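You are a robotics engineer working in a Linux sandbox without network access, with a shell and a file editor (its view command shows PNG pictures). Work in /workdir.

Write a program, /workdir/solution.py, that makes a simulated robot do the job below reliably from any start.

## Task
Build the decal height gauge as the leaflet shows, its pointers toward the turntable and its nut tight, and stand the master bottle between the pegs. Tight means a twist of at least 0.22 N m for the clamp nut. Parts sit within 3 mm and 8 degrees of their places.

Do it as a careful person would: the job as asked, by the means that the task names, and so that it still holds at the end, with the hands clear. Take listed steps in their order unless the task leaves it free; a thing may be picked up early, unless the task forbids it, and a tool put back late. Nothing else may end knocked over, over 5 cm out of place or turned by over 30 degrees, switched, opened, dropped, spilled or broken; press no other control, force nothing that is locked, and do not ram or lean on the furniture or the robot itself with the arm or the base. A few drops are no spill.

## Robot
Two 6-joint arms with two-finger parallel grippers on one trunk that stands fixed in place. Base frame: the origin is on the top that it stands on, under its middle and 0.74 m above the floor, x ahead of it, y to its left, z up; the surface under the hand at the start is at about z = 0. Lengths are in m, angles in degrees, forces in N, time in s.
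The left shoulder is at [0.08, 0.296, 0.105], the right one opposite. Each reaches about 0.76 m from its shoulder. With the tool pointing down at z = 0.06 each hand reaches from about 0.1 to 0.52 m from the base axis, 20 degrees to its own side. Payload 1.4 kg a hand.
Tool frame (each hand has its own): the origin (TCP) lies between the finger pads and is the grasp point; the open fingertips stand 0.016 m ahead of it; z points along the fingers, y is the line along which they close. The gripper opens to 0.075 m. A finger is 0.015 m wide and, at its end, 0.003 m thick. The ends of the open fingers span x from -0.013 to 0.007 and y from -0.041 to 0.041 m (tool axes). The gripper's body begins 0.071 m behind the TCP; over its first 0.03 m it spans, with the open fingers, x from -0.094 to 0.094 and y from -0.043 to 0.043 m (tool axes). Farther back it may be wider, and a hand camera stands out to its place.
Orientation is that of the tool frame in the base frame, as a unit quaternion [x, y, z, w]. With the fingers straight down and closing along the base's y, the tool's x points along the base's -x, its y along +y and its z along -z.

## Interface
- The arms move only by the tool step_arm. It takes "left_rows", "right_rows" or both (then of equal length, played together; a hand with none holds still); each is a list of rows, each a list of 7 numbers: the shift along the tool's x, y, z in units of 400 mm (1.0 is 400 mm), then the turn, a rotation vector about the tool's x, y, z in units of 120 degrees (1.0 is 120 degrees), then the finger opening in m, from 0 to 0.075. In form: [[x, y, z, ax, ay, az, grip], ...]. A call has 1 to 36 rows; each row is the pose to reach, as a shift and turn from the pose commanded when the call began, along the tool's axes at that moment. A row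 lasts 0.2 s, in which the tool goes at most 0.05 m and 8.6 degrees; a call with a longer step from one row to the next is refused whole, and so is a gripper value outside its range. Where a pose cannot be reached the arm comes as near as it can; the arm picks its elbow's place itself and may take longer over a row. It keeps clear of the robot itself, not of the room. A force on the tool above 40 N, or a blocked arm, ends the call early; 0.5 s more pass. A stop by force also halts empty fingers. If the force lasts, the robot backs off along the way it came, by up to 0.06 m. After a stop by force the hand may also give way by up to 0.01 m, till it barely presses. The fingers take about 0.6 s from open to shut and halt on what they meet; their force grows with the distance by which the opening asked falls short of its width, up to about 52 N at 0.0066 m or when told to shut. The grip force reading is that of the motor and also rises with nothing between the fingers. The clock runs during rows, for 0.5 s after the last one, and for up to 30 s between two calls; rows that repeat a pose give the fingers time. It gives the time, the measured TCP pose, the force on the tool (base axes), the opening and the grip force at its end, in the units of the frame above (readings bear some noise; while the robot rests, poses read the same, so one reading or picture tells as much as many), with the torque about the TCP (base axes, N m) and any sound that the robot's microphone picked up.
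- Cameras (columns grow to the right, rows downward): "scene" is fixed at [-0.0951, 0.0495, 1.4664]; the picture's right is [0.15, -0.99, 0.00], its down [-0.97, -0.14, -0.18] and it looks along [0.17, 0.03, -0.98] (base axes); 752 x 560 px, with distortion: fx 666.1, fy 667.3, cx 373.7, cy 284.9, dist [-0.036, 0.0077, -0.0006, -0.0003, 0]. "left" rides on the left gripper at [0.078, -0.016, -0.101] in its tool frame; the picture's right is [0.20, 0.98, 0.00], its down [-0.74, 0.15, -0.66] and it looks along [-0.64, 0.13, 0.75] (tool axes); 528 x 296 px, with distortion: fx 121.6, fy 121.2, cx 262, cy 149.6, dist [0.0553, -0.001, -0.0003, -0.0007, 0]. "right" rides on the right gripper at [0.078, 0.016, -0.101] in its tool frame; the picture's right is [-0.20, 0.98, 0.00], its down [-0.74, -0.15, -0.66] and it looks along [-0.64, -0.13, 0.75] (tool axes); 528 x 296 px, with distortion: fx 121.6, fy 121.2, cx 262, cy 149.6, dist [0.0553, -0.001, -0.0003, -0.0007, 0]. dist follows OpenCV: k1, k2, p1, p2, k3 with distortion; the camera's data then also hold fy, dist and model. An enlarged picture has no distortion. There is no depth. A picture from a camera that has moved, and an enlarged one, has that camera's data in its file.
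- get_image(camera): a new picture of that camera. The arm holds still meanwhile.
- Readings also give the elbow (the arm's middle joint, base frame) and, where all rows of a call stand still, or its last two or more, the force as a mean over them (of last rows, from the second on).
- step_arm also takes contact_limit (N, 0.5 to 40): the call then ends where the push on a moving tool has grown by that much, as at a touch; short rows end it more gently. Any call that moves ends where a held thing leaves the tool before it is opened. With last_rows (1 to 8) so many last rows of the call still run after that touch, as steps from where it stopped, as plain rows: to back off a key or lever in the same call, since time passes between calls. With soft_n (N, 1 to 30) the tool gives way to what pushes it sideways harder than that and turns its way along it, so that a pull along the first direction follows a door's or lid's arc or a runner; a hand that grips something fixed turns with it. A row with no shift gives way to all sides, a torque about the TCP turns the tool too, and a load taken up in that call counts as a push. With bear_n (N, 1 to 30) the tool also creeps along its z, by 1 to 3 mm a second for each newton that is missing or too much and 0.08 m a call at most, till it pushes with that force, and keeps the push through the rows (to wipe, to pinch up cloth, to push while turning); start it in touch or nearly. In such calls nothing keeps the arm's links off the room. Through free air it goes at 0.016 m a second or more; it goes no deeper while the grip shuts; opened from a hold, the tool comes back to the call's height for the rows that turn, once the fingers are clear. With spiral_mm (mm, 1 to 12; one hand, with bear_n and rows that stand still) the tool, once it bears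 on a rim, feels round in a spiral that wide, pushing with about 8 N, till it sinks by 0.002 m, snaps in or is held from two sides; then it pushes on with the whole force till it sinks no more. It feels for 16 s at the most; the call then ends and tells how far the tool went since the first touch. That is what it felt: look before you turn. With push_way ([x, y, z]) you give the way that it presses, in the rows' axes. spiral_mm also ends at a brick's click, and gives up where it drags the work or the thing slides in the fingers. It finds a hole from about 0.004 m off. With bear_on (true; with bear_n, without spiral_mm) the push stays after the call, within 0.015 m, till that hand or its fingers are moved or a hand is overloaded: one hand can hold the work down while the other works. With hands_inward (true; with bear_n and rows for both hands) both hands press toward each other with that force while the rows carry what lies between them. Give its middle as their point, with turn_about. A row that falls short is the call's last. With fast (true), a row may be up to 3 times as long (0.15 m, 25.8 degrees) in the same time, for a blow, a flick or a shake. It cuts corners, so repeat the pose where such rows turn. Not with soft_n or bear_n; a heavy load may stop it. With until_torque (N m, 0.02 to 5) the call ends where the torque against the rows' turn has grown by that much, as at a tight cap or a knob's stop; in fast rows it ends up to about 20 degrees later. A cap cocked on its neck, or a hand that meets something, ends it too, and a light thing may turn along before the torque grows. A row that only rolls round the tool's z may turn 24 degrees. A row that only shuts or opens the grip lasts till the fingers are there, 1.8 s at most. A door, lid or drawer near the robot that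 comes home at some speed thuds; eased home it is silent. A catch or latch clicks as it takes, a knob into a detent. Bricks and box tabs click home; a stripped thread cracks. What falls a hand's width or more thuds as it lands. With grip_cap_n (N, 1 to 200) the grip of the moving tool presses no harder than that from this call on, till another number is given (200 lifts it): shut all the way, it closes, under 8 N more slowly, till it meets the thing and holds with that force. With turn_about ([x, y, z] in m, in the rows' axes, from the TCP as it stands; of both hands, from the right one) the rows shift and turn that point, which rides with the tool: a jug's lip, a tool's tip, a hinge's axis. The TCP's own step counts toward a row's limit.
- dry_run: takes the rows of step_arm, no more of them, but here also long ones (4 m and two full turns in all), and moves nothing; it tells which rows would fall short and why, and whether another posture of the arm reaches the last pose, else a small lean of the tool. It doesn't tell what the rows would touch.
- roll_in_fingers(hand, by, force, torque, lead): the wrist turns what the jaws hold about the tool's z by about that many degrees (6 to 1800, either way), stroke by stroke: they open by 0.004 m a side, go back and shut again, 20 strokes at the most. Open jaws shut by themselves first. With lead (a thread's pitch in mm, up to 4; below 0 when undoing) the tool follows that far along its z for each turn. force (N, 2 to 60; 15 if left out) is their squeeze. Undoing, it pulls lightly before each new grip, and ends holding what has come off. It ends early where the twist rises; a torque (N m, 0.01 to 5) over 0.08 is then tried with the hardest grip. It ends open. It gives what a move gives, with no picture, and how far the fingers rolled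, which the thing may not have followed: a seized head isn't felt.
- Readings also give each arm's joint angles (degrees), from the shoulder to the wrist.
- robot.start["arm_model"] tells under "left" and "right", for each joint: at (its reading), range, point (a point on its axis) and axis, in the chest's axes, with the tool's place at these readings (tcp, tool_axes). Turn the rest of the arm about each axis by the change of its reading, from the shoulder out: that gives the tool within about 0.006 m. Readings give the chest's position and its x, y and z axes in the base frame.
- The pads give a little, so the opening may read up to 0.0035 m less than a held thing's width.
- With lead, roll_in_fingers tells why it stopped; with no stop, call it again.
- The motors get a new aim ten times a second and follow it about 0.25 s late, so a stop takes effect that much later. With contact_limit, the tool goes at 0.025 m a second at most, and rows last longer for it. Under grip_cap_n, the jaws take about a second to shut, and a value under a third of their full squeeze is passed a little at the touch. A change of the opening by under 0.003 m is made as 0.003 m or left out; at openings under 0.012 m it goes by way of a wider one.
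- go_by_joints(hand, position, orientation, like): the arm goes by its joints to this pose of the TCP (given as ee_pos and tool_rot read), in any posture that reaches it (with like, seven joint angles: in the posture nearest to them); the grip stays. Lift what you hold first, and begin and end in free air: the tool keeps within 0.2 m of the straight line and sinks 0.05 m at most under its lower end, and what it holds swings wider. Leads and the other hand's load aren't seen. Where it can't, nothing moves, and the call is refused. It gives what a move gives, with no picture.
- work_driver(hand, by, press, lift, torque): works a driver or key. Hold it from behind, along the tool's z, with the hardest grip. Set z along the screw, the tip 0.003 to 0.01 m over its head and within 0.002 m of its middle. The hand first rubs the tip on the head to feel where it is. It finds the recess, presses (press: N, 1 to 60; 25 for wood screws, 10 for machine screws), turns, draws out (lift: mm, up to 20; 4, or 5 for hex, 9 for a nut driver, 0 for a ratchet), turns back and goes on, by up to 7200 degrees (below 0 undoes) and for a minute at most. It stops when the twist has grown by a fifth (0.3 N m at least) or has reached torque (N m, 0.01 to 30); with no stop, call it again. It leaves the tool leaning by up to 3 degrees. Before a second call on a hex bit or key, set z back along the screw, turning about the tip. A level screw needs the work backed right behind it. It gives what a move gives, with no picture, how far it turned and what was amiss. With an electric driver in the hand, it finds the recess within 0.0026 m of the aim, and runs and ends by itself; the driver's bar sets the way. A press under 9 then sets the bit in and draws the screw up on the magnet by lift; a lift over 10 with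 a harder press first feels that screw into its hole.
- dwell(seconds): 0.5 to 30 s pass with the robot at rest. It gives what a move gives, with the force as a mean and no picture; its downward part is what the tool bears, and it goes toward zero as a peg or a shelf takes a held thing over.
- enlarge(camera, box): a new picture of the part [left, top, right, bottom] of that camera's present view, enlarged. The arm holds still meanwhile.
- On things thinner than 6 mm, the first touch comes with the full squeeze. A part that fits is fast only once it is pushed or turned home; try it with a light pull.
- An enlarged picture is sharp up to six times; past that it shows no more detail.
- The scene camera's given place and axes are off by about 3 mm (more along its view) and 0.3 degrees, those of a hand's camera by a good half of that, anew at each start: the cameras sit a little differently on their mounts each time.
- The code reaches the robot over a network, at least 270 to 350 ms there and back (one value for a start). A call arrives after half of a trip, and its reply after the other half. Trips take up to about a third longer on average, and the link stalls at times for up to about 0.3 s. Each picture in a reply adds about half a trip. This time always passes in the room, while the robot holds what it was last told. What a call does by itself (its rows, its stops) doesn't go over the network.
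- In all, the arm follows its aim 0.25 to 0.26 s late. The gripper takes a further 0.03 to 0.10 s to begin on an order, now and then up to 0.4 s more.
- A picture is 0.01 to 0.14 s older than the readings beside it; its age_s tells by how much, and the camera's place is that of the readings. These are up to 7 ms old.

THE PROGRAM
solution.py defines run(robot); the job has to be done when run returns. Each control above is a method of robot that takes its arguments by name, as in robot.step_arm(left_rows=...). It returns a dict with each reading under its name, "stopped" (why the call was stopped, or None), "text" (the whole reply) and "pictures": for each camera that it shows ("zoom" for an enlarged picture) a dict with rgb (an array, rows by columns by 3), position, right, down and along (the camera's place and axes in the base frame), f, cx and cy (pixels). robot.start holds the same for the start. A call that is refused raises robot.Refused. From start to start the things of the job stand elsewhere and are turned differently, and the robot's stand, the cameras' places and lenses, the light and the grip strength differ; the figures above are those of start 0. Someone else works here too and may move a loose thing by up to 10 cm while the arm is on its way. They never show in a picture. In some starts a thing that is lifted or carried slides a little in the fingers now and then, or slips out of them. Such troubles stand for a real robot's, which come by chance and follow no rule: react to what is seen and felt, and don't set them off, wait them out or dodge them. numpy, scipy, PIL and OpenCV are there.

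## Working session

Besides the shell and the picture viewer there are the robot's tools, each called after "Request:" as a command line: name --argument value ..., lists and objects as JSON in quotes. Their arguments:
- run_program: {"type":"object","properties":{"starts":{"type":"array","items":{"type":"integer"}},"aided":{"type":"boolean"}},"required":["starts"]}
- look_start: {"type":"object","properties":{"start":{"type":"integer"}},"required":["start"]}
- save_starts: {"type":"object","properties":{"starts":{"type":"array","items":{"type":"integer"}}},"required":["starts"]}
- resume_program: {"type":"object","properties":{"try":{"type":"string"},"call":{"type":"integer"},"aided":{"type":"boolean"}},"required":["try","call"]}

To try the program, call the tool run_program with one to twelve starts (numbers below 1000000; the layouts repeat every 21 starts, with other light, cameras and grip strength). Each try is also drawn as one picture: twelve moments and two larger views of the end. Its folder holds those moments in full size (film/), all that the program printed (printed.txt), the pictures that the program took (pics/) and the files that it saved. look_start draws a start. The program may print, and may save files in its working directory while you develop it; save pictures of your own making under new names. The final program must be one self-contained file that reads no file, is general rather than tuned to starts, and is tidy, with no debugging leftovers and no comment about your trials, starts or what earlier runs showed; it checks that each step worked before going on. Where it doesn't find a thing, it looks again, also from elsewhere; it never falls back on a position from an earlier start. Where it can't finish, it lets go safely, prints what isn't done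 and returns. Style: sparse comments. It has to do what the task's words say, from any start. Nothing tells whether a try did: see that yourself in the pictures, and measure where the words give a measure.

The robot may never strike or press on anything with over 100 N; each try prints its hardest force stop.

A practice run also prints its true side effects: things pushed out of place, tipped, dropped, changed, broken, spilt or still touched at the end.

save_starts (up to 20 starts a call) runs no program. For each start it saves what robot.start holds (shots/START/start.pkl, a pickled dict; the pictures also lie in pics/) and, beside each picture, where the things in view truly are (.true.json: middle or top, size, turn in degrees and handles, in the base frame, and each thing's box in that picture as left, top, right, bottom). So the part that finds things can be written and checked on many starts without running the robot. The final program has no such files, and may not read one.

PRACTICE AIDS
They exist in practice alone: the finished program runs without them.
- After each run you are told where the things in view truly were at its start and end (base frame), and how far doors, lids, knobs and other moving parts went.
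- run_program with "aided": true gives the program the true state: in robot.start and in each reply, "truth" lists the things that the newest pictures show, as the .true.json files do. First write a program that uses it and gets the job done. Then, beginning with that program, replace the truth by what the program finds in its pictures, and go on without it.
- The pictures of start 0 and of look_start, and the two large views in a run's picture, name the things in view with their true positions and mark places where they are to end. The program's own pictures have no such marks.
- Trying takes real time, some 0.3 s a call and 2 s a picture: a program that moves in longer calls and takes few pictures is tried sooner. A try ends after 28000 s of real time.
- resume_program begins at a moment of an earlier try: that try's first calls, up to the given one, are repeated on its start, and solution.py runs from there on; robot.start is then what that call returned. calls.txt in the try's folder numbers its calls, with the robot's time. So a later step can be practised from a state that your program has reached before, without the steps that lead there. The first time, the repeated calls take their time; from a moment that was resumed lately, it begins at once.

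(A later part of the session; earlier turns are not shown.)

```bash
cd /workdir; cat src/a_kin.py src/b_shapes.py src/c_vision.py
```

```text
"""Builds the decal height gauge and stands the master bottle on its turntable."""
import itertools
import math
from collections import namedtuple

import cv2
import numpy as np
from scipy.spatial.transform import Rotation

EX, EY, EZ = np.eye(3)
DEG = math.pi / 180
MM = 0.001


class Trouble(Exception):
    """A step did not work."""


class Defeat(Exception):
    """Trying again is of no use."""


# Geometry. Most of it takes single values and stacks of them alike.

def turns(axis, angle):
    c, s = np.cos(angle), np.sin(angle)
    R = np.zeros(np.shape(angle) + (3, 3))
    i, j = (axis + 1) % 3, (axis + 2) % 3
    R[..., axis, axis] = 1
    R[..., i, i] = R[..., j, j] = c
    R[..., j, i], R[..., i, j] = s, -s
    return R


def pose(R=np.eye(3), p=(0, 0, 0)):
    T = np.zeros(np.broadcast_shapes(np.shape(R)[:-2], np.shape(p)[:-1]) + (4, 4))
    T[..., :3, :3], T[..., :3, 3], T[..., 3, 3] = R, p, 1
    return T


def shift(x=0.0, y=0.0, z=0.0):
    return pose(p=np.stack(np.broadcast_arrays(x, y, z), -1))


def spin(angle, axis=2):
    return pose(turns(axis, angle))


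def inv(T):
    R = np.swapaxes(T[..., :3, :3], -1, -2)
    return pose(R, -(R @ T[..., :3, 3:])[..., 0])


def apply(T, P):
    return np.asarray(P) @ np.swapaxes(T[..., :3, :3], -1, -2) + (T[:3, 3] if T.ndim == 2 else T[..., None, :3, 3])


def rot(v):
    return cv2.Rodrigues(np.array(v, float))[0]


def rotvec(R):
    v = np.array([R[2, 1] - R[1, 2], R[0, 2] - R[2, 0], R[1, 0] - R[0, 1]]) / 2
    s = norm(v)
    return v * math.atan2(s, (R[0, 0] + R[1, 1] + R[2, 2] - 1) / 2) / s if s > 1e-12 else v


def from_quaternion(q):
    v = np.array(q[:3], float)
    return rot(v * 2 * math.atan2(norm(v), q[3]) / max(norm(v), 1e-12))


def twist(x):
    return pose(rot(x[3:]), x[:3])


def screw(T):
    """Carries a small motion (shift, turn) out of the frame T into the frame that T is given in."""
    A = np.zeros((6, 6))
    A[:3, :3] = A[3:, 3:] = T[:3, :3]
    A[:3, 3:] = np.cross(T[:3, 3], T[:3, :3].T).T
    return A


def norm(v):
    return np.sqrt(np.square(v).sum(-1))


def wrap(a, period=2 * math.pi):
    return (a + period / 2) % period - period / 2


def yaw_of(T):
    return math.atan2(T[1, 0], T[0, 0])


def spread(shift_mm, turn_deg):
    return np.concatenate([np.broadcast_to(shift_mm, 3) * MM, np.broadcast_to(turn_deg, 3) * DEG])


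# The arms' kinematics.

SIDE = {'left': 1.0, 'right': -1.0}
UPPER, FORE, FORE_UP, WRIST, HAND, HAND_OFF = 0.264, 0.245, 0.06, 0.074, 0.1663, 0.044
JOINT_AXES = (2, 1, 1, 1, 2, 0)
JOINT_PLACES = ((0, 0, 0), (0.02, 0, 0), (0, 0, UPPER), (FORE, 0, FORE_UP), (WRIST, 0, 0), (0, 0, 0))
TOOL = pose(turns(1, math.pi / 2), (HAND, 0, -HAND_OFF))


def links(q):
    """The frames of five links and the tool, seen from the arm's root."""
    frames = [spin(q[..., 0])]
    for j in range(1, 6):
        frames.append(frames[-1] @ pose(turns(JOINT_AXES[j], q[..., j]), JOINT_PLACES[j]))
    frames[5] = frames[5] @ TOOL
    return np.stack(frames, -3)


def joint_lines(frames):
    return frames[[0, 1, 2, 3, 4, 4], :3, 3], frames[[0, 1, 2, 3, 4, 4], :3, JOINT_AXES]


def jacobian(frames, point):
    P, A = joint_lines(frames)
    return np.vstack([np.cross(A, point - P).T, A.T])


def solve_joints(T):
    """Joint angles for a tool pose seen from the root, whatever their limits; NaN where it is out of reach."""
    wrist = T @ inv(TOOL)
    w = wrist[..., :3, 3]
    swing, out = np.arctan2(w[..., 1], w[..., 0]), norm(w[..., :2])
    M = turns(2, -swing) @ wrist[..., :3, :3]
    pitch = wrap(np.arctan2(-M[..., 2, 0], M[..., 0, 0]) - math.pi / 2) + math.pi / 2
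    r, z = out - 0.02 - WRIST * np.cos(pitch), w[..., 2] + WRIST * np.sin(pitch)
    d, fore = np.hypot(r, z), math.hypot(FORE, FORE_UP)
    with np.errstate(invalid='ignore'):
        upper = np.arctan2(r, z) - np.arccos((UPPER ** 2 + d * d - fore ** 2) / (2 * UPPER * d))
    lower = math.atan2(FORE_UP, FORE) - np.arctan2(z - UPPER * np.cos(upper), r - UPPER * np.sin(upper))
    return np.stack([swing, upper, lower - upper, pitch - lower, np.arcsin(np.clip(M[..., 1, 0], -1, 1)),
                     np.arctan2(-M[..., 1, 2], M[..., 1, 1])], -1)


def aimed(heading, tilt):
    """The tool's turn with fingers down, closing across the heading, their tips leaning that way by the tilt."""
    return spin(heading) @ spin(math.pi - tilt, 1)
from a_kin import *
# ---
# Shapes, in mm. A part's origin is on its axis, at its foot.

def lathe(profile, n=32):
    """Faces swept by a (radius, height) outline that runs outward, upward, then inward; n = 4 gives a square."""
    angles = (np.arange(n + 1) + 0.5) * 2 * math.pi / n
    ring = np.stack([np.cos(angles), np.sin(angles)], 1) * (math.sqrt(2) if n == 4 else 1)
    faces = []
    for (r0, z0), (r1, z1) in zip(profile, profile[1:]):
        for u, v in zip(ring, ring[1:]):
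            quad = [(*(v * r0), z0), (*(v * r1), z1), (*(u * r1), z1), (*(u * r0), z0)]
            faces.append(np.array(quad[:3] if r0 == 0 else quad[:2] + quad[3:] if r1 == 0 else quad))
    return faces


def tube(outer, inner, z0, z1, cut_out, cut_in, n=32):
    profile = [(inner + cut_in, z0), (outer - cut_out, z0), (outer, z0 + cut_out), (outer, z1 - cut_out),
               (outer - cut_out, z1), (inner + cut_in, z1), (inner, z1 - cut_in), (inner, z0 + cut_in),
               (inner + cut_in, z0)]
    return lathe([p for p, q in zip(profile, [None] + profile) if p != q], n)


def loft(rings):
    rings = [np.array(ring, float) for ring in rings]
    walls = [np.array([a[i - 1], a[i], b[i], b[i - 1]]) for a, b in zip(rings, rings[1:]) for i in range(len(a))]
    return walls + [rings[-1], rings[0][::-1]]


def prism(outline, z0, z1):
    return loft([[(x, y, z) for x, y in outline] for z in (z0, z1)])


def block(x0, x1, y0, y1, z0, z1):
    return prism([(x0, y0), (x1, y0), (x1, y1), (x0, y1)], z0, z1)


def moved(faces, T):
    return [apply(T, f) for f in faces]


class Shape:
    """Faces that hide what lies behind them, edges that may show in a picture, and points spread over the skin."""

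    def __init__(self, *bodies, marks=()):
        triangles, edges = [], []
        for k, faces in enumerate(bodies + tuple(marks)):
            shared = {}
            for f in faces:
                normal = np.cross(f, np.roll(f, -1, 0)).sum(0)
                if k < len(bodies):
                    triangles += [f[[0, i, i + 1]] for i in range(1, len(f) - 1)]
                corners = [tuple(p) for p in np.round(f, 3) + 0.0]
                for a, b in zip(corners, corners[1:] + corners[:1]):
                    shared.setdefault((min(a, b), max(a, b)), []).append(normal / norm(normal))
            edges += [[a, b, *n] for (a, b), n in shared.items() if len(n) == 2 and n[0] @ n[1] < 0.9999]
        edges = np.array(edges)
        self.triangles = V = np.array(triangles) * MM
        self.a, self.b, self.n0, self.n1 = edges[:, 0] * MM, edges[:, 1] * MM, edges[:, 2], edges[:, 3]
        self.bend = np.arccos(np.clip((self.n0 * self.n1).sum(1), -1, 1))
        self.low, self.high = V.min((0, 1)), V.max((0, 1))
        self.middle = (self.low + self.high) / 2
        self.radius = norm(V - self.middle).max()
        area = np.cross(V[:, 1] - V[:, 0], V[:, 2] - V[:, 0])
        dice = np.random.default_rng(0)
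        k = np.searchsorted(np.cumsum(norm(area)), (np.arange(240) + 0.5) / 240 * norm(area).sum())
        self.skin = (V[k] * dice.dirichlet([2, 2, 2], len(k))[..., None]).sum(1)
        self.skin_normals = area[k] / norm(area[k])[:, None]


def box(x0, x1, y0, y1, z0, z1):
    return (x0 + x1) / 2, (y0 + y1) / 2, (z0 + z1) / 2, (x1 - x0) / 2, (y1 - y0) / 2, (z1 - z0) / 2, 0


def drum(r, z0, z1, x=0):
    return x, 0, (z0 + z1) / 2, r, r, (z1 - z0) / 2, 1


Grip = namedtuple('Grip', 'ahead z heading width awkward')


def grip(width, z, heading=0, ahead=0, awkward=False):
    return Grip(ahead * MM, z * MM, heading * DEG, width * MM, awkward)


class Kind:
    """A sort of thing: its look, a spot that shows well, rough solids, symmetry (0 folds: round), rests and grips."""

    def __init__(self, shape, colour, spot, solids, folds=0, two_sided=False, rests=(), grips=(), floor=0, weight=0.2):
        self.shape, self.colour, self.folds, self.two_sided = shape, colour, folds, two_sided
        self.spot, self.spot_size = np.array(spot[:3]) * MM, spot[3] * MM
        self.solids = np.array(solids, float) * ([MM] * 6 + [1])
        self.height = shape.high[2]
        self.rests = [np.eye(4)] + [shift(z=z * MM) @ spin(tip * DEG, axis) @ shift(z=-at * MM)
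                                    for axis, tip, at, z in rests]
        self.grips, self.floor, self.weight = grips, floor * MM, weight


def ring(colour, outer, inner, height, cut_out=0.5, cut_in=1.0, marks=()):
    return Kind(Shape(tube(outer, inner, 0, height, cut_out, cut_in), marks=marks), colour, (0, 0, 0.6 * height, 1.2 * outer),
                [drum(outer, 0, height)], 0, True, [(1, 90, height / 2, outer)],
                [grip(2 * outer, min(height - 6, 0.65 * height))])


SPINDLE, SOCKET, PEG_CIRCLE = 40, -68, 43
SPACERS = {'yellow': 16, 'green': 28, 'orange': 46, 'purple': 20}
QUARTERS = spin(np.arange(4) * math.pi / 2)


def make_kinds():
    slab = loft([[(x * (110 - cut), y * (70 - cut), z) for x, y in ((-1, -1), (1, -1), (1, 1), (-1, 1))]
                 for cut, z in ((0, 0.6), (0, 11.2), (0.8, 12))])
    screw_head = lathe([(0, 0), (4.6, 0), (4.6, 0.3), (0, 0.31)], 16)
    plate = Shape(slab, moved(lathe([(0, 0), (6, 0), (6, 32.4), (4.4, 34), (0, 34)], 24), shift(SPINDLE)),
                  moved(tube(18, 8.3, -2, 32, 0, 1.2, 4), shift(SOCKET)),
                  marks=[moved(screw_head, shift(x, y, 12.6)) for x in (-98, 98) for y in (-58, 58)])
    hole = moved(lathe([(5.8, 14), (4.9, 14.01), (4.3, 13.4), (4.3, 12)], 16), shift(PEG_CIRCLE))
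    spoke = [(20.2, -11, 0), (55, -11, 0), (55, 0, 0), (55, 11, 0), (20.2, 11, 0), (18.6, 13.5, 0), (16.3, 16.3, 0), (13.5, 18.6, 0)]
    star = apply(QUARTERS, spoke).reshape(-1, 3)
    bore = star / norm(star)[:, None]
    rings = (11.4 * bore, star, star + 14 * EZ, 11.4 * bore + 14 * EZ, 10.4 * bore + 13 * EZ, 10.4 * bore + EZ, 11.4 * bore)
    cross = Shape(loft(rings)[:-2], marks=[moved(hole, T) for T in QUARTERS])
    peg = Shape(lathe([(0, 0), (3, 0), (4, 1), (4, 11), (7, 11), (7, 22.6), (4.5, 27), (0, 27)], 24))
    column = Shape(lathe([(0, 0), (6.8, 0), (8, 1.2), (8, 20)], 4), lathe([(0, 19), (15, 19), (15, 24), (0, 24)]),
                   lathe([(6, 23), (6, 177), (4, 181), (0, 181)], 4),
                   lathe([(4, 180), (4, 204.8), (2.8, 206), (0, 206)], 24))
    pointer = Shape(tube(15, 6.35, 0, 12, 0, 1.5, 4), prism([(14, -8.2), (54, -3), (64, 0), (54, 3), (14, 8.2)], 3, 9))
    nut = Shape(lathe([(4.9, 0), (9.3, 0), (9.3, 6.2), (17.7, 6.2), (17.7, 20), (4.9, 20), (4.9, 0)]))
    bottle = Shape(lathe([(0, 0), (31.5, 0), (33.3, 3), (35.6, 40), (39.7, 120), (40.6, 148), (39.3, 160), (35.3, 168),
                          (31, 171.7), (26, 174.3), (16.6, 178.3), (16.6, 207.5), (0, 207.5)], 40))
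    lean = spin(-60.7 * DEG, 0)
    leaflet = Shape(moved(block(-210, 210, -308, 0, -2, 0), lean), marks=[moved(block(-191, -83, -85, -13, 0, 0.1), lean)])
    leaflet.skin = apply(lean, [(x, y, 0) for x in (-186, -175, -165, -92) for y in range(-78, -15, 6)]) * MM
    leaflet.skin_normals = np.tile(lean[:3, 2], (len(leaflet.skin), 1))
    kinds = {
        'plate': Kind(plate, 'blue', (0, 0, 12, 80), [box(-110, 110, -70, 70, 0, 12), drum(6, 0, 34, SPINDLE),
                                      box(SOCKET - 18, SOCKET + 18, -18, 18, 0, 32)], 1),
        'leaflet': Kind(leaflet, 'blue', (-137, -24, 43, 55), [box(-210, 210, -200, -z * 151 / 269, z, z + 15) for z in range(0, 270, 15)], 1),
        'rack': Kind(Shape(block(-95, 95, -20, 20, 0, 14)), 'wood', (0, 0, 14, 50), [box(-95, 95, -20, 20, 0, 14)], 2),
        'holder': Kind(Shape(block(-40, 40, -25, 25, 0, 5), tube(20, 8.4, -2, 26, 0, 1.5, 4)), 'wood',
                       (0, 0, 12, 32), [box(-40, 40, -25, 25, 0, 6), box(-20, 20, -20, 20, 0, 26)], 2),
        'bottle': Kind(bottle, 'red', (0, 0, 130, 55), [drum(36, 0, 45), drum(40.6, 45, 168), drum(33, 168, 176), drum(16.6, 176, 208)],
                       rests=[(1, 87.1, 100, 38.6)], grips=[grip(33, 190)], floor=179, weight=3.9),
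        'bush': ring('bronze', 10, 6.4, 22, 0.8, 0.8),
        'bearing': ring('steel', 22, 10.4, 11, marks=[lathe([(21, 3.85), (22, 3.85), (22, 7.15), (21, 7.15)])]),
        'cross': Kind(cross, 'black', (0, 0, 12, 40), [drum(23, 0, 14), box(-55, 55, -11, 11, 0, 14), box(-11, 11, -55, 55, 0, 14)], 4,
                      grips=[grip(52, 7, 45), grip(22, 7, 0, -42, True)]),
        'peg': Kind(peg, 'white', (0, 0, 20, 9), [drum(4, 0, 11), drum(7, 11, 27)], rests=[(1, 90, 13.5, 7), (1, 180, 0, 27)],
                    grips=[grip(14, 18)], floor=11),
        'column': Kind(column, 'steel', (0, 0, 24, 16), [box(-8, 8, -8, 8, 0, 19), drum(15, 19, 24), box(-6, 6, -6, 6, 24, 181),
                                         drum(4, 181, 206)], 4, rests=[(1, 93.3, 103, 10.3)], weight=1.1,
                       grips=[grip(12, z) for z in (163, 140, 110)] + [grip(8, 197, a, 0, True) for a in (0, 30, 60)]),
        'washer': ring('steel', 15, 4.6, 9),
        'nut': Kind(nut, 'black', (0, 0, 16, 20), [drum(10, 0, 6), drum(18, 6, 20)], rests=[(1, 180, 0, 20), (1, 90, 13, 17.6)],
                    grips=[grip(36, 14)], floor=2)}
    for colour, height in SPACERS.items():
        kinds[colour + ' spacer'] = ring(colour, 13, 9.05, height)
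        kinds[colour + ' pointer'] = Kind(pointer, colour, (10, 0, 9, 22), [box(-15, 15, -15, 15, 0, 12), box(15, 40, -8, 8, 3, 9),
                                                            box(40, 64, -5, 5, 3, 9)], 1, True, [(0, 90, 6, 15)],
                                          [grip(30, 6, a) for a in (0, 180)] + [grip(30, 6, a, -16, True) for a in (90, -90)])
    return kinds


KINDS = make_kinds()

# Cuts through a finger, in the tool's frame: z, from x, to x, inner y, outer y.
FINGER = np.array([(-61, -76, 5.9, 4.5, 25), (-42.6, -58, 5.9, 3.3, 20.3), (-12.5, -30, 5.9, 1.2, 7.55),
                   (0.4, -17.4, 5.9, 0.15, 5.3), (14.8, -4.8, 5.9, 0.25, 2.75)])
FINGER_RINGS = np.array([[(x0, y0, z), (x1, y0, z), (x1, y1, z), (x0, y1, z)] for z, x0, x1, y0, y1 in FINGER])
FINGERS = {side: Shape(loft(FINGER_RINGS[:, ::side] * [1, side, 1])) for side in (1, -1)}
PALM = Shape(block(-95, 8, -43, 43, -85, -59))


def clearance(points, T, solids):
    """How far each point lies from the nearest of the solids that stand at T; below zero within them."""
    d = np.abs(apply(inv(T), points)[..., None, :] - solids[:, :3])
    d[..., :2] = np.where(solids[:, 6:] > 0, norm(d[..., :2])[..., None] * [1, 0], d[..., :2])
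    d -= solids[:, 3:6]
    return (norm(np.maximum(d, 0)) + np.minimum(d.max(-1), 0)).min(-1)
from b_shapes import *
# ---
# Pictures, and fitting shapes to what they show. Here a shape's pose T is given in the camera's frame.
< truncated lines 329-372 >
...f.middles, self.sizes).any(0)):
            out[~out] = hidden(X[~out], *self.shapes[k])
        return out


# Hue (degrees, or None for a grey), least and most saturation, least and most shade; all against the bench top.
COLOURS = {'blue': (133, 0.2, 0.6, -1, 0.3), 'wood': (305, 0.22, 0.45, -0.6, 0.2), 'red': (358, 0.35, 2, -1.4, 0.2),
           'bronze': (299, 0.26, 0.7, -1.2, -0.25), 'yellow': (283, 0.4, 2, -0.9, 0.4), 'orange': (322, 0.42, 2, -1.1, 0.3),
           'green': (216, 0.38, 2, -1.2, 0.1), 'purple': (63, 0.28, 2, -1.1, 0.3),
           'white': (None, 0, 0.085, -0.45, 1), 'steel': (None, 0, 0.075, -0.6, 0.6), 'black': (None, 0, 0.09, -2, -0.5)}


def within(value, low, high, soft):
    return np.clip(np.minimum(value - low, high - value) / soft + 1, 0, 1)


def likeness(logs, colour):
    """How much like the colour each pixel is, from the logarithms of its red, green and blue over the bench top's."""
    red, blue = (logs[..., k] - logs[..., 1] - 0.09 for k in (0, 2))
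    hue, *limits = COLOURS[colour]
    like = within(np.hypot(red, blue), *limits[:2], 0.1 if hue else 0.03) * within(logs.mean(-1), *limits[2:], 0.15)
    if hue:
        like *= within(wrap(np.arctan2(blue, red) / DEG - hue, 360), -9, 9, 8)
    return like.astype(np.float32)


class View:
    """A picture without distortion."""

    def __init__(self, camera, rgb, f, centre):
        self.camera, self.rgb, self.f, self.centre = camera, rgb, float(f), np.array(centre, float)
        self.size = np.array(rgb.shape[1::-1])
        self.cache = {}

    def pixels(self, X):
        return X[..., :2] / np.maximum(X[..., 2:], MM) * self.f + self.centre

    def rays(self, uv):
        return np.concatenate([(uv - self.centre) / self.f, np.ones(uv.shape[:-1] + (1,))], -1)

    def shows(self, X):
        uv = self.pixels(X)
        return ((uv > 2) & (uv < self.size - 3)).all(-1) & (X[..., 2] > 0.01)

    def part(self, X, radius, most=1000):
        """The part that shows all within the radius of a point, made smaller if over so many pixels wide."""
        uv = self.pixels(X + radius * np.vstack([np.eye(3), -np.eye(3)]))
        low = np.clip(uv.min(0) - 8, 0, self.size - 16).astype(int)
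        high = np.clip(uv.max(0) + 8, low + 16, self.size).astype(int)
        part = View(self.camera, self.rgb[low[1]:high[1], low[0]:high[0]], self.f, self.centre - low)
        return part.shrunk(math.ceil((high - low).max() / most))

    def shrunk(self, k):
        if k <= 1:
            return self
        rgb = cv2.resize(self.rgb, None, fx=1 / k, fy=1 / k, interpolation=cv2.INTER_AREA)
        return View(self.camera, rgb, self.f / k, (self.centre + 0.5) / k - 0.5)

    def logs(self, blur):
        return np.log(cv2.GaussianBlur(self.rgb.astype(np.float32), (0, 0), blur) + 30)

    def logs_at(self, X):
        if 'smooth' not in self.cache:
            self.cache['smooth'] = cv2.GaussianBlur(self.rgb, (0, 0), 1.0)
        return np.log(sample(self.cache['smooth'], self.pixels(X)).astype(np.float32) + 30)

    def likeness(self, colour):
        if colour not in self.cache:
            self.cache[colour] = likeness(self.logs(1.0) - self.camera.bench, colour)
        return self.cache[colour]

    def slopes(self, blur):
        if blur not in self.cache:
            image = self.logs(blur)
            self.cache[blur] = [cv2.Sobel(image, cv2.CV_32F, *d, scale=blur / 8) for d in ((1, 0), (0, 1))]
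        return self.cache[blur]

    def edge_maps(self):
        """For each of twelve directions, how clearly an edge runs across it at each pixel."""
        if 'edges' not in self.cache:
            gx, gy = self.slopes(1.5)
            xx, xy, yy = (cv2.transform(a * b, np.ones((1, 3))) for a, b in ((gx, gx), (gx, gy), (gy, gy)))
            self.cache['edges'] = []
            for a in np.arange(12) * math.pi / 12:
                c, s = math.cos(a), math.sin(a)
                across = np.maximum(c * c * xx + 2 * c * s * xy + s * s * yy, 0)
                g = np.maximum(np.sqrt(across) - 1.5 * np.sqrt(np.maximum(xx + yy - across, 0)), 0)
                self.cache['edges'].append(g / (g + 0.05))
        return self.cache['edges']

    def edge_offsets(self, uv, normal, reach):
        """For each point the offset along its normal to the likeliest edge, and how clear that edge is."""
        blur = 0.8 if reach < 3.5 else 1.5
        step = max(0.5, blur / 2)
        t = np.arange(-int(reach / step) - 2, int(reach / step) + 3) * step
        gx, gy = (sample(g, uv[:, None] + t[:, None] * normal[:, None]) for g in self.slopes(blur))
        nx, ny = normal.T[:, :, None, None]
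        g = np.maximum(norm(gx * nx + gy * ny) - norm(gx * ny - gy * nx), 0)
        before, mid, after = g[:, :-2], g[:, 1:-1], g[:, 2:]
        clear = mid ** 2 / (mid ** 2 + 0.03 ** 2) * ((mid >= before) & (mid > after))
        best = (clear * np.exp(-0.5 * (t[1:-1] / (0.6 * reach)) ** 2)).argmax(1)
        k = np.arange(len(uv)), best
        bend = np.minimum(before[k] - 2 * mid[k] + after[k], -1e-9)
        return t[1:-1][best] + step * np.clip(0.5 * (before[k] - after[k]) / bend, -1, 1), clear[k]

    def shift_scores(self, uv, normal, weight, reach):
        """The mean edge strength under the points for every shift of them by up to so many pixels."""
        bins = np.round(np.arctan2(normal[:, 1], normal[:, 0]) / (math.pi / 12)).astype(int) % 12
        return shifted_mean([self.edge_maps()[k] for k in bins], uv, weight, reach)


def stitch(views):
    """Joins views of one camera from one place."""
    f = max(view.f for view in views)
    corners = np.array([[-view.centre, view.size - 1 - view.centre] / np.array(view.f / f) for view in views])
    low = corners[:, 0].min(0)
    rgb = np.zeros((*(corners[:, 1].max(0) - low).astype(int)[::-1], 3), np.uint8)
    for view, (corner, _) in zip(views, corners):
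        cv2.warpAffine(view.rgb, np.c_[np.eye(2) * f / view.f, corner - low], rgb.shape[1::-1], rgb, cv2.INTER_LINEAR,
                       cv2.BORDER_TRANSPARENT)
    return View(views[0].camera, rgb, f, -low)


def shifted_mean(maps, uv, weight, reach):
    total = np.zeros((2 * reach + 1, 2 * reach + 1), np.float32)
    for image, (u, v), w in zip(maps, np.round(uv).astype(int).tolist(), weight.tolist()):
        u0, v0 = max(u - reach, 0), max(v - reach, 0)
        patch = image[v0:max(v + reach + 1, 0), u0:max(u + reach + 1, 0)]
        du, dv = u0 - u + reach, v0 - v + reach
        total[dv:dv + patch.shape[0], du:du + patch.shape[1]] += w * patch
    return total / weight.sum()


def facing(shape, T):
    """The points of a shape's skin that face the camera."""
    X = apply(T, shape.skin)
    X = X[(shape.skin_normals @ T[:3, :3].T * X).sum(1) < -0.25 * norm(X)]
    return X[~hidden(X, shape, T)]


class Outline:
    """Points along those edges of a shape that a view should show."""

    def __init__(self, view, shape, T, screens=None):
        self.view = view
        eye = inv(T)[:3, 3]
        f0, f1 = ((eye - shape.a) * shape.n0).sum(1) > 0, ((eye - shape.a) * shape.n1).sum(1) > 0
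        A, B = apply(T, shape.a), apply(T, shape.b)
        rim = f0 != f1
        keep = np.flatnonzero((rim | (f0 & (shape.bend > 0.5))) & (np.maximum(A[:, 2], B[:, 2]) > 0.01))
        ends = np.cumsum(np.minimum(norm(view.pixels(A[keep]) - view.pixels(B[keep])), 1500))
        s = np.arange(1.25, ends[-1] if len(keep) else 0, 2.5)
        i = np.searchsorted(ends, s)
        e = keep[i]
        way = shape.b[e] - shape.a[e]
        P = shape.b[e] - way * ((ends[i] - s) / np.diff(ends, prepend=0)[i])[:, None]
        X = apply(T, P)
        ok = np.flatnonzero(view.shows(X))
        framed = len(ok) / max(len(X), 1)
        ok = ok[::len(ok) // 500 + 1]
        ok = ok[~hidden(X[ok], shape, T)]
        count = len(ok)
        if screens:
            ok = ok[~screens.hide(X[ok])]
        self.share = framed * len(ok) / max(count, 1)
        self.P, self.way = P[ok], way[ok] / norm(way[ok])[:, None]
        self.weight = np.where(rim[e], 1.0, np.where(shape.bend[e] > 1.2, 0.6, 0.3))[ok]

    def project(self, T):
        """The points' pixels, their normals, and how the pixels move with a small motion of the shape."""
        X = apply(T, self.P)
        uv = self.view.pixels(X)
        G = (T[:2, :3] - (X[:, :2] / X[:, 2:])[..., None] * T[2, :3]) * (self.view.f / X[:, 2, None, None])
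        t = (G @ self.way[..., None])[..., 0]
        normal = np.stack([t[:, 1], -t[:, 0]], 1) / (norm(t)[:, None] + 1e-12)
        return uv, normal, np.concatenate([G, np.cross(self.P[:, None], G)], 2)


Fit = namedtuple('Fit', 'motion information pull score share count')
FEW = 16


def rough_fit(outline, T, C):
    """The small motion that lays the outline best on the picture's edges, by trying shifts of it."""
    view = outline.view
    uv, normal, F = outline.project(T)
    mean = F.mean(0)
    warp = (normal[:, None] @ (F - mean))[:, 0]
    values, vectors = np.linalg.eig(C @ warp.T @ warp / len(warp))
    size, way = math.sqrt(max(values.real.max(), 0)), vectors[:, values.real.argmax()].real
    way = way * size / (math.sqrt(np.square(warp @ way).mean()) + 1e-12)
    rest = C - np.outer(way, way)
    shifts = mean @ rest @ mean.T + np.eye(2)
    reach = int(min(3 * math.sqrt(shifts.diagonal().max()) + 1, 90))
    grid = np.stack(np.meshgrid(*[np.arange(-reach, reach + 1)] * 2), -1)
    unlikely = (grid @ np.linalg.inv(shifts) * grid).sum(-1)
    tries, few = [], slice(None, None, len(uv) // 150 + 1)
    count = min(int(size / 1.2), 6)
    for amount in np.arange(-count, count + 1) * 2.5 / (count + 0.5):
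        uv, normal, F = outline.project(T @ twist(way * amount))
        scores = view.shift_scores(uv[few], normal[few], outline.weight[few], reach) - 0.008 * (unlikely + amount ** 2)
        tries.append((scores.max(), amount, tuple(grid.reshape(-1, 2)[scores.argmax()])))
    score, amount, best = max(tries)
    return way * amount + rest @ mean.T @ np.linalg.solve(shifts - 0.9 * np.eye(2), best)


def fit(view, shape, T, C, screens):
    """Fits a shape whose pose is known up to a small motion of covariance C; None where too little of it shows."""
    outline = Outline(view, shape, T, screens)
    if len(outline.P) < FEW:
        return None
    uv, normal, F = outline.project(T)
    doubt = math.sqrt((F @ C * F).sum(2).mean())
    motion = rough_fit(outline, T, C) if doubt > 1.5 else np.zeros(6)
    slack = max(1.2, 0.35 * MM * view.f / norm(apply(T, shape.middle)))
    for k, reach in enumerate((7, 5, 3.4, 2.6, 2.2, 2.2) if doubt > 1.5 else (3.4, 2.6, 2.2)):
        if doubt > 1.5 and k in (0, 3):
            outline = Outline(view, shape, T @ twist(motion), screens)
            if len(outline.P) < FEW:
                return None
        uv, normal, F = outline.project(T @ twist(motion))
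        J = (normal[:, None] @ F)[:, 0]
        offset, clear = view.edge_offsets(uv, normal, max(reach, 1.3 * slack))
        weight = clear * outline.weight * min(1.0, 80 / len(J)) / (0.35 * reach) ** 2
        start = motion
        for scale in (0.5, 0.35, 0.25):
            miss = offset - J @ (motion - start)
            w = weight / (1 + (miss / (scale * reach)) ** 2) ** 2
            H, pull = J.T @ (J * w[:, None]), J.T @ (w * (offset + J @ start))
            motion = C @ np.linalg.solve(np.eye(6) + H @ C, pull)
    score = np.average(clear * (np.abs(miss) < slack), weights=outline.weight)
    return Fit(motion, H, pull, float(score), outline.share, len(J))


def evidence(found, C):
    """The logarithm of how likely a fit is where the motion has covariance C."""
    M = np.eye(6) + found.information @ C
    return (found.pull @ C @ np.linalg.solve(M, found.pull) - np.linalg.slogdet(M)[1]) / 2


class Patches:
    """Bits of several outlines, to find the one motion in the camera's frame that lays them all on the picture's edges."""
    REACH, CELL = 70, 60

    def __init__(self, view, outlines):
        self.view, self.information = view, np.zeros((6, 6))
        points, maps, owners = [], [], []
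        for owner, (outline, T) in enumerate(outlines):
            uv, normal, F = outline.project(T)
            J, cells = (normal[:, None] @ F)[:, 0] @ screw(inv(T)), uv // self.CELL @ [1, 1000]
            for k in (cells == cell for cell in np.unique(cells)):
                worth = min(outline.weight[k].sum() / 5, 6)
                if worth > 1:
                    scores = view.shift_scores(uv[k], normal[k], outline.weight[k], self.REACH)
                    maps.append(worth * np.mean([cv2.dilate(scores, np.ones((n, n))) for n in (3, 5, 11)], 0))
                    points.append(apply(T, outline.P[k]).mean(0))
                    owners.append(owner)
                    self.information += J[k].T @ J[k] * worth / k.sum() / 6 ** 2
        self.X, self.maps, self.owners = np.array(points, np.float32), np.array(maps), np.array(owners)

    def scores(self, motions):
        """For each motion, the score of each patch."""
        X, motions = self.X, motions.astype(np.float32)[..., None, :]
        shifts = self.view.pixels(X + motions[..., :3] + np.cross(motions[..., 3:], X)) - self.view.pixels(X)
        u, v = np.moveaxis(np.clip(shifts + self.REACH + 0.5, 0, 2 * self.REACH).astype(int), -1, 0)
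        return self.maps[np.arange(len(X)), v, u]

    def best(self, C, dice):
        """The best of the motions of covariance C, and its score less its unlikeliness."""
        L, tries = np.linalg.cholesky(C + 1e-10 * np.eye(6)), dice.normal(0, 1.3, (30000, 6))
        for step in (0.5, 0.35, 0.25, 0.18, 0.12, 0.08, 0.05, 0.03, 0):
            totals = self.scores(tries @ L.T).sum(1) - np.square(tries).sum(1) / 2
            kept = tries[np.argsort(-totals)[:150]]
            tries = np.vstack([kept, np.repeat(kept, 25, 0) + dice.normal(0, step, (25 * len(kept), 6))])
        return L @ kept[0], totals.max()


def around(view, shape, T, uv, normal):
    """Pixels just outside a shape's outline."""
    uv = np.concatenate([uv + 3.5 * normal, uv - 3.5 * normal])
    return uv[~hidden(view.rays(uv) * 5, shape, T)]


def slide_fit(view, kind, T, reach):
    """The score of edges and colour together for the best shift of a kind of thing, and that shift in pixels."""
    outline, skin = Outline(view, kind.shape, T), facing(kind.shape, T)
    if len(outline.P) < FEW or not len(skin):
        return 0.0, np.zeros(2)
    uv, normal, weight = (a[::len(outline.P) // 70 + 1] for a in (*outline.project(T)[:2], outline.weight))
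    scores = view.shift_scores(uv, normal, weight, reach)
    for sign, uv in ((0.5, view.pixels(skin[::len(skin) // 24 + 1])), (-0.4, around(view, kind.shape, T, uv, normal))):
        if len(uv):
            scores += sign * shifted_mean([view.likeness(kind.colour)] * len(uv), uv, np.ones(len(uv)), reach)
    return float(scores.max()), np.array(np.unravel_index(scores.argmax(), scores.shape)[::-1]) - reach
```

```bash
cd /workdir; sed -n 1,52p src/c_vision.py; cat src/d_model.py
```

```text
from b_shapes import *
# ---
# Pictures, and fitting shapes to what they show. Here a shape's pose T is given in the camera's frame.

def sample(image, uv):
    uv = np.asarray(uv, np.float32)
    values = cv2.remap(image, uv.reshape(len(uv), -1, 2), None, cv2.INTER_LINEAR, borderMode=cv2.BORDER_REPLICATE)
    return values.reshape(uv.shape[:-1] + image.shape[2:])


def hidden(X, shape, T):
    """Which of the points lie behind the shape."""
    out = np.zeros(len(X), bool)
    middle, depth = apply(T, shape.middle), norm(X)
    along = X @ middle / depth
    near = np.flatnonzero((middle @ middle - along ** 2 < shape.radius ** 2) & (along - shape.radius < depth))
    if len(near):
        V = apply(T, shape.triangles)
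        sides = np.cross(V, np.roll(V, -1, 1))
        normal = sides.sum(1)
        offset = (normal * V[:, 0]).sum(1)
        front = offset < 0
        P = X[near] * (1 - 0.6 * MM / depth[near, None])
        hit = P @ normal[front].T < offset[front]
        for k in range(3):
            hit &= P @ sides[front, k].T <= 0
        out[near] = hit.any(1)
    return out


class Screens:
    """All that may stand between the camera and a shape: other shapes and balls."""

    def __init__(self, shapes, centres, radii):
        self.shapes, self.centres, self.radii = shapes, centres, radii
        self.middles = np.array([apply(T, shape.middle) for shape, T in shapes]).reshape(-1, 3)
        self.sizes = np.array([shape.radius for shape, T in shapes])

    @staticmethod
    def crossed(X, centres, radii):
        depth = norm(X)[:, None]
        along = np.clip(X @ centres.T / depth, 0, depth)
        return np.square(centres).sum(1) - 2 * along * (X @ centres.T / depth) + along ** 2 < radii ** 2

    def hide(self, X):
        out = self.crossed(X, self.centres, self.radii).any(1)
        for k in np.flatnonzero(self.crossed(X, self.middles, self.sizes).any(0)):
            out[~out] = hidden(X[~out], *self.shapes[k])
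        return out


# Hue (degrees, or None for a grey), least and most saturation, least and most shade; all against the bench top.
from c_vision import *
# ---
# What is believed about the robot and the things. One Kalman filter holds small corrections to all of it.
# Each locate() gives a pose in the base frame and the matrix that turns the corrections into its motion.

class Belief:
    SIZE = 260

    def __init__(self):
        self.x, self.P, self.used = np.zeros(self.SIZE), np.zeros((self.SIZE, self.SIZE)), 0

    def add(self, sigma):
        part = slice(self.used, self.used + len(sigma))
        self.used = part.stop
        self.fade(part, sigma, 0)
        return part

    def fade(self, part, sigma, keep):
        self.x[part] *= keep
        self.P[part] *= keep
        self.P[:, part] *= keep
        self.P[part, part] += (1 - keep ** 2) * np.diag(np.square(sigma))

    def loosen(self, part, sigma):
        self.P[part, part] += np.diag(np.square(sigma))

    def update(self, A, C, found):
        """Takes in a fit of the motion A x, whose covariance before it, with noise, was C."""
        PA = self.P @ A.T
        gain = PA @ np.linalg.inv(np.eye(6) + found.information @ C)
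        self.x += gain @ found.pull
        self.P -= gain @ found.information @ PA.T
        self.P = (self.P + self.P.T) / 2


class Frame:
    """A pose within a parent frame, with a correction about a pivot along the parent's axes."""

    def __init__(self, belief, parent, T, sigma):
        self.belief, self.part = belief, belief.add(sigma)
        self.attach(parent, T, sigma)

    def attach(self, parent, T, sigma, pivot=None):
        self.parent, self.pivot = parent, pose(p=T[:3, 3] if pivot is None else pivot)
        self.rest = inv(self.pivot) @ T
        self.belief.fade(self.part, sigma, 0)

    @property
    def local(self):
        return self.pivot @ twist(self.belief.x[self.part]) @ self.rest

    @property
    def pose(self):
        return self.parent.pose @ self.local if self.parent else self.local

    def locate(self):
        T, S = self.parent.locate() if self.parent else (np.eye(4), np.zeros((6, Belief.SIZE)))
        S[:, self.part] = screw(T @ self.pivot @ pose(p=self.belief.x[self.part][:3]))
        return T @ self.local, S


class Thing(Frame):
    def __init__(self, belief, name, kind):
        super().__init__(belief, None, np.eye(4), np.zeros(6))
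        self.name, self.kind = name, KINDS[kind]
        self.known = self.placed = False
        self.misses, self.play, self.vague = 0, np.zeros(6), 4 * MM * (name == 'leaflet')
        self.refuted = []

    def loosen(self, sigma):
        self.belief.loosen(self.part, sigma)

    @property
    def middle(self):
        return apply(self.pose, self.kind.shape.middle)


class Camera(Frame):
    def __init__(self, belief, name, parent, picture, tool, sigma):
        U, _, V = np.linalg.svd(np.array([picture['right'], picture['down'], picture['along']], float).T)
        super().__init__(belief, parent, inv(tool) @ pose(U @ V, picture['position']), sigma)
        self.name, self.size = name, np.array(picture['rgb'].shape[1::-1])
        self.focal = np.array([picture['f'], picture.get('fy', picture['f'])])
        self.centre, self.lens = np.array([picture['cx'], picture['cy']]), picture.get('dist', (0, 0))
        self.bench = None

    def box(self, point, zoom):
        """The part of the picture, enlarged by zoom, that has the point as near its middle as may be."""
        X = apply(inv(self.pose), point)
        x = X[:2] / max(X[2], 0.3 * norm(X))
        uv = x * (1 + self.lens[0] * (x @ x) + self.lens[1] * (x @ x) ** 2) * self.focal + self.centre
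        half = self.size / zoom / 2
        uv = np.clip(uv, half, self.size - half)
        return [*(uv - half), *(uv + half)]


def row_of_balls(link, a, b, radius, count):
    return [(link, *p, radius) for p in np.linspace(a, b, count)]


def arm_balls(side):
    """Balls that fill the arm, but for its fingers: link, centre and radius."""
    lens = (87, -19 * side, -112)
    balls = [(0, 0, 0, -75, 46), (0, 20, 0, -12, 56), (2, 0, 0, 0, 58), (2, 25, 0, 55, 56), (3, 0, 0, 0, 46),
             (3, 38, 0, 40, 40), (3, 74, 0, 62, 45), (5, -85, 0, -95, 22), (5, *lens, 16.5)]
    balls += row_of_balls(1, (0, 0, 45), (0, 0, 225), 44, 6) + row_of_balls(2, (70, 0, 60), (210, 0, 60), 42, 5)
    balls += row_of_balls(4, (-12, 0, 0), (66, 0, 0), 33, 4) + row_of_balls(5, (-8, 0, -123), lens, 8, 9)[:-1]
    for y in (-34, -17, 0, 17, 34):
        balls += row_of_balls(5, (-86, y, -71), (-1, y, -71), 14, 6)
    return np.array(balls)


def finger_points():
    corners = FINGER_RINGS[:, [0, 1, 2, 3, 0]]
    points = []
    for z in (14.8, 11, 7, 2, -4, -11, -19, -28, -38, -49, -60):
        ring_ = np.array([[np.interp(z, FINGER[:, 0], corners[:, i, k]) for k in range(3)] for i in range(5)])
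        for a, b in zip(ring_, ring_[1:]):
            points += list(np.linspace(a, b, int(norm(b - a) / (6 + (16 - z) / 5)) + 1, endpoint=False))
    return (np.array(points) + [0.6, 0, 1]) * MM


FINGER_POINTS = finger_points()
POST = np.array(row_of_balls(0, (0, 0, 110), (-157, 0, 547), 27, 16) + [(0, -150, 0, 610, 45), (0, -120, 0, 680, 85),
                                                                        (0, 0, 0, 70, 50), (0, 0, 0, 20, 58)])[:, 1:] * MM


class ArmModel:
    """An arm as it truly stands: its readings, corrected for its mounting, joint offsets, play and sag."""
    ZEROS = np.array([0.6, 1.1, 1.1, 2.3, 1.7, 2.5]) * DEG
    DRIFT = np.array([0.1, 0.1, 0.12, 0.15, 0.15, 0.2]) * DEG

    def __init__(self, belief, hand, start):
        self.belief, self.hand, self.side = belief, hand, SIDE[hand]
        self.low = np.array([-159 - 12.5 * self.side, -86, -86, -86, -80, -116]) * DEG
        self.high = np.array([159 - 12.5 * self.side, 116, 83, 86.3, 80, 116]) * DEG
        self.origin = shift(0.06, 0.3 * self.side, 0.105)
        self.root = Frame(belief, None, self.origin, spread((8, 6, 4), (0.6, 1.0, 0.6)))
        self.zeros = belief.add(self.ZEROS)
        self.backlash = belief.add(np.array([0.15, 0.1, 0.1, 0.15, 0.2, 0.3]) * DEG)
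        self.sag = belief.add(np.array([0, 0.1, 0.15, 0.4, 0.5, 0]) * DEG)
        self.drift = belief.add(self.DRIFT)
        self.q, self.lean, self.payload, self.cached = self.joints_of(start), np.zeros(6), 0.0, None
        self.gap = start[hand + '_finger_gap']
        self.camera = Camera(belief, hand, self, start['pictures'][hand], self.read_pose(start),
                             spread((1.7, 1.7, 3), 0.17))
        self.fingers = Frame(belief, self, np.eye(4), spread((0.4, 0.15, 0.4), 0.2))
        balls = arm_balls(self.side)
        self.ball_links, self.ball_places, self.radii = balls[:, 0].astype(int), balls[:, 1:4] * MM, balls[:, 4] * MM

    def read_pose(self, reply):
        return pose(from_quaternion(reply[self.hand + '_tool_rot']), reply[self.hand + '_ee_pos'])

    def joints_of(self, reply):
        """The joint angles that best agree with all that a reply tells of the arm."""
        r, s = reply[self.hand + '_joint angles'], self.side
        q = np.array([-s * r[0], r[1], r[3] - 90, r[4], s * (r[5] - 90), -s * r[6]]) * DEG
        frames, T = self.origin @ links(q), self.read_pose(reply)
        J, elbow = jacobian(frames, frames[5, :3, 3]), jacobian(frames, frames[2, :3, 3])[:3] * [1, 1, 0, 0, 0, 0]
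        miss = np.concatenate([T[:3, 3] - frames[5, :3, 3], rotvec(T[:3, :3] @ frames[5, :3, :3].T),
                               reply[self.hand + '_elbow'] - frames[2, :3, 3], np.zeros(6)])
        weight = 1 / np.repeat([1e-4, 1e-3, 1.5e-4, 8e-4], [3, 3, 3, 6])
        return q + np.linalg.lstsq(np.vstack([J, elbow, np.eye(6)]) * weight[:, None], miss * weight, rcond=None)[0]

    def kept(self, q):
        return 0.97 * math.exp(-norm(q - self.q) / (25 * DEG))

    def take_reading(self, reply):
        q = self.joints_of(reply)
        if norm(q - self.q) > 0.1 * DEG:
            self.belief.fade(self.drift, self.DRIFT, self.kept(q))
        self.q, self.gap = q, reply[self.hand + '_finger_gap']

    def loads(self, q):
        """The moments of the arm's weight about its joints."""
        frames = links(q)
        centres = frames[2, :3, 3], frames[3, :3, 3], apply(frames[5], (-0.04, 0, -0.11)), frames[5, :3, 3]
        return sum(-weight * jacobian(frames, centre)[2] * (np.arange(6) <= last) for centre, weight, last
                   in zip(centres, (10, 7, 10, self.payload), (1, 2, 5, 5)))

    def offsets(self, q, lean, kept=1.0):
        x = self.belief.x
        return x[self.zeros] + x[self.backlash] * lean + x[self.sag] * self.loads(q) + x[self.drift] * kept

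    @property
    def frames(self):
        key = self.q.tobytes(), self.lean.tobytes(), self.belief.x.tobytes()
        if self.cached is None or self.cached[0] != key:
            self.cached = key, self.root.pose @ links(self.q + self.offsets(self.q, self.lean)), self.loads(self.q)
        return self.cached[1]

    @property
    def pose(self):
        return self.frames[5]

    def locate(self):
        S, J = self.root.locate()[1], jacobian(self.frames, np.zeros(3))
        S[:, self.zeros] = S[:, self.drift] = J
        S[:, self.backlash], S[:, self.sag] = J * self.lean, J * self.cached[2]
        return self.pose, S

    def balls(self, frames):
        T = frames[..., self.ball_links, :3, :]
        return (T[..., :3] @ self.ball_places[..., None])[..., 0] + T[..., 3]

    def finger_poses(self):
        return [(FINGERS[side], self.fingers.pose @ shift(y=side * self.gap / 2)) for side in (1, -1)]
```

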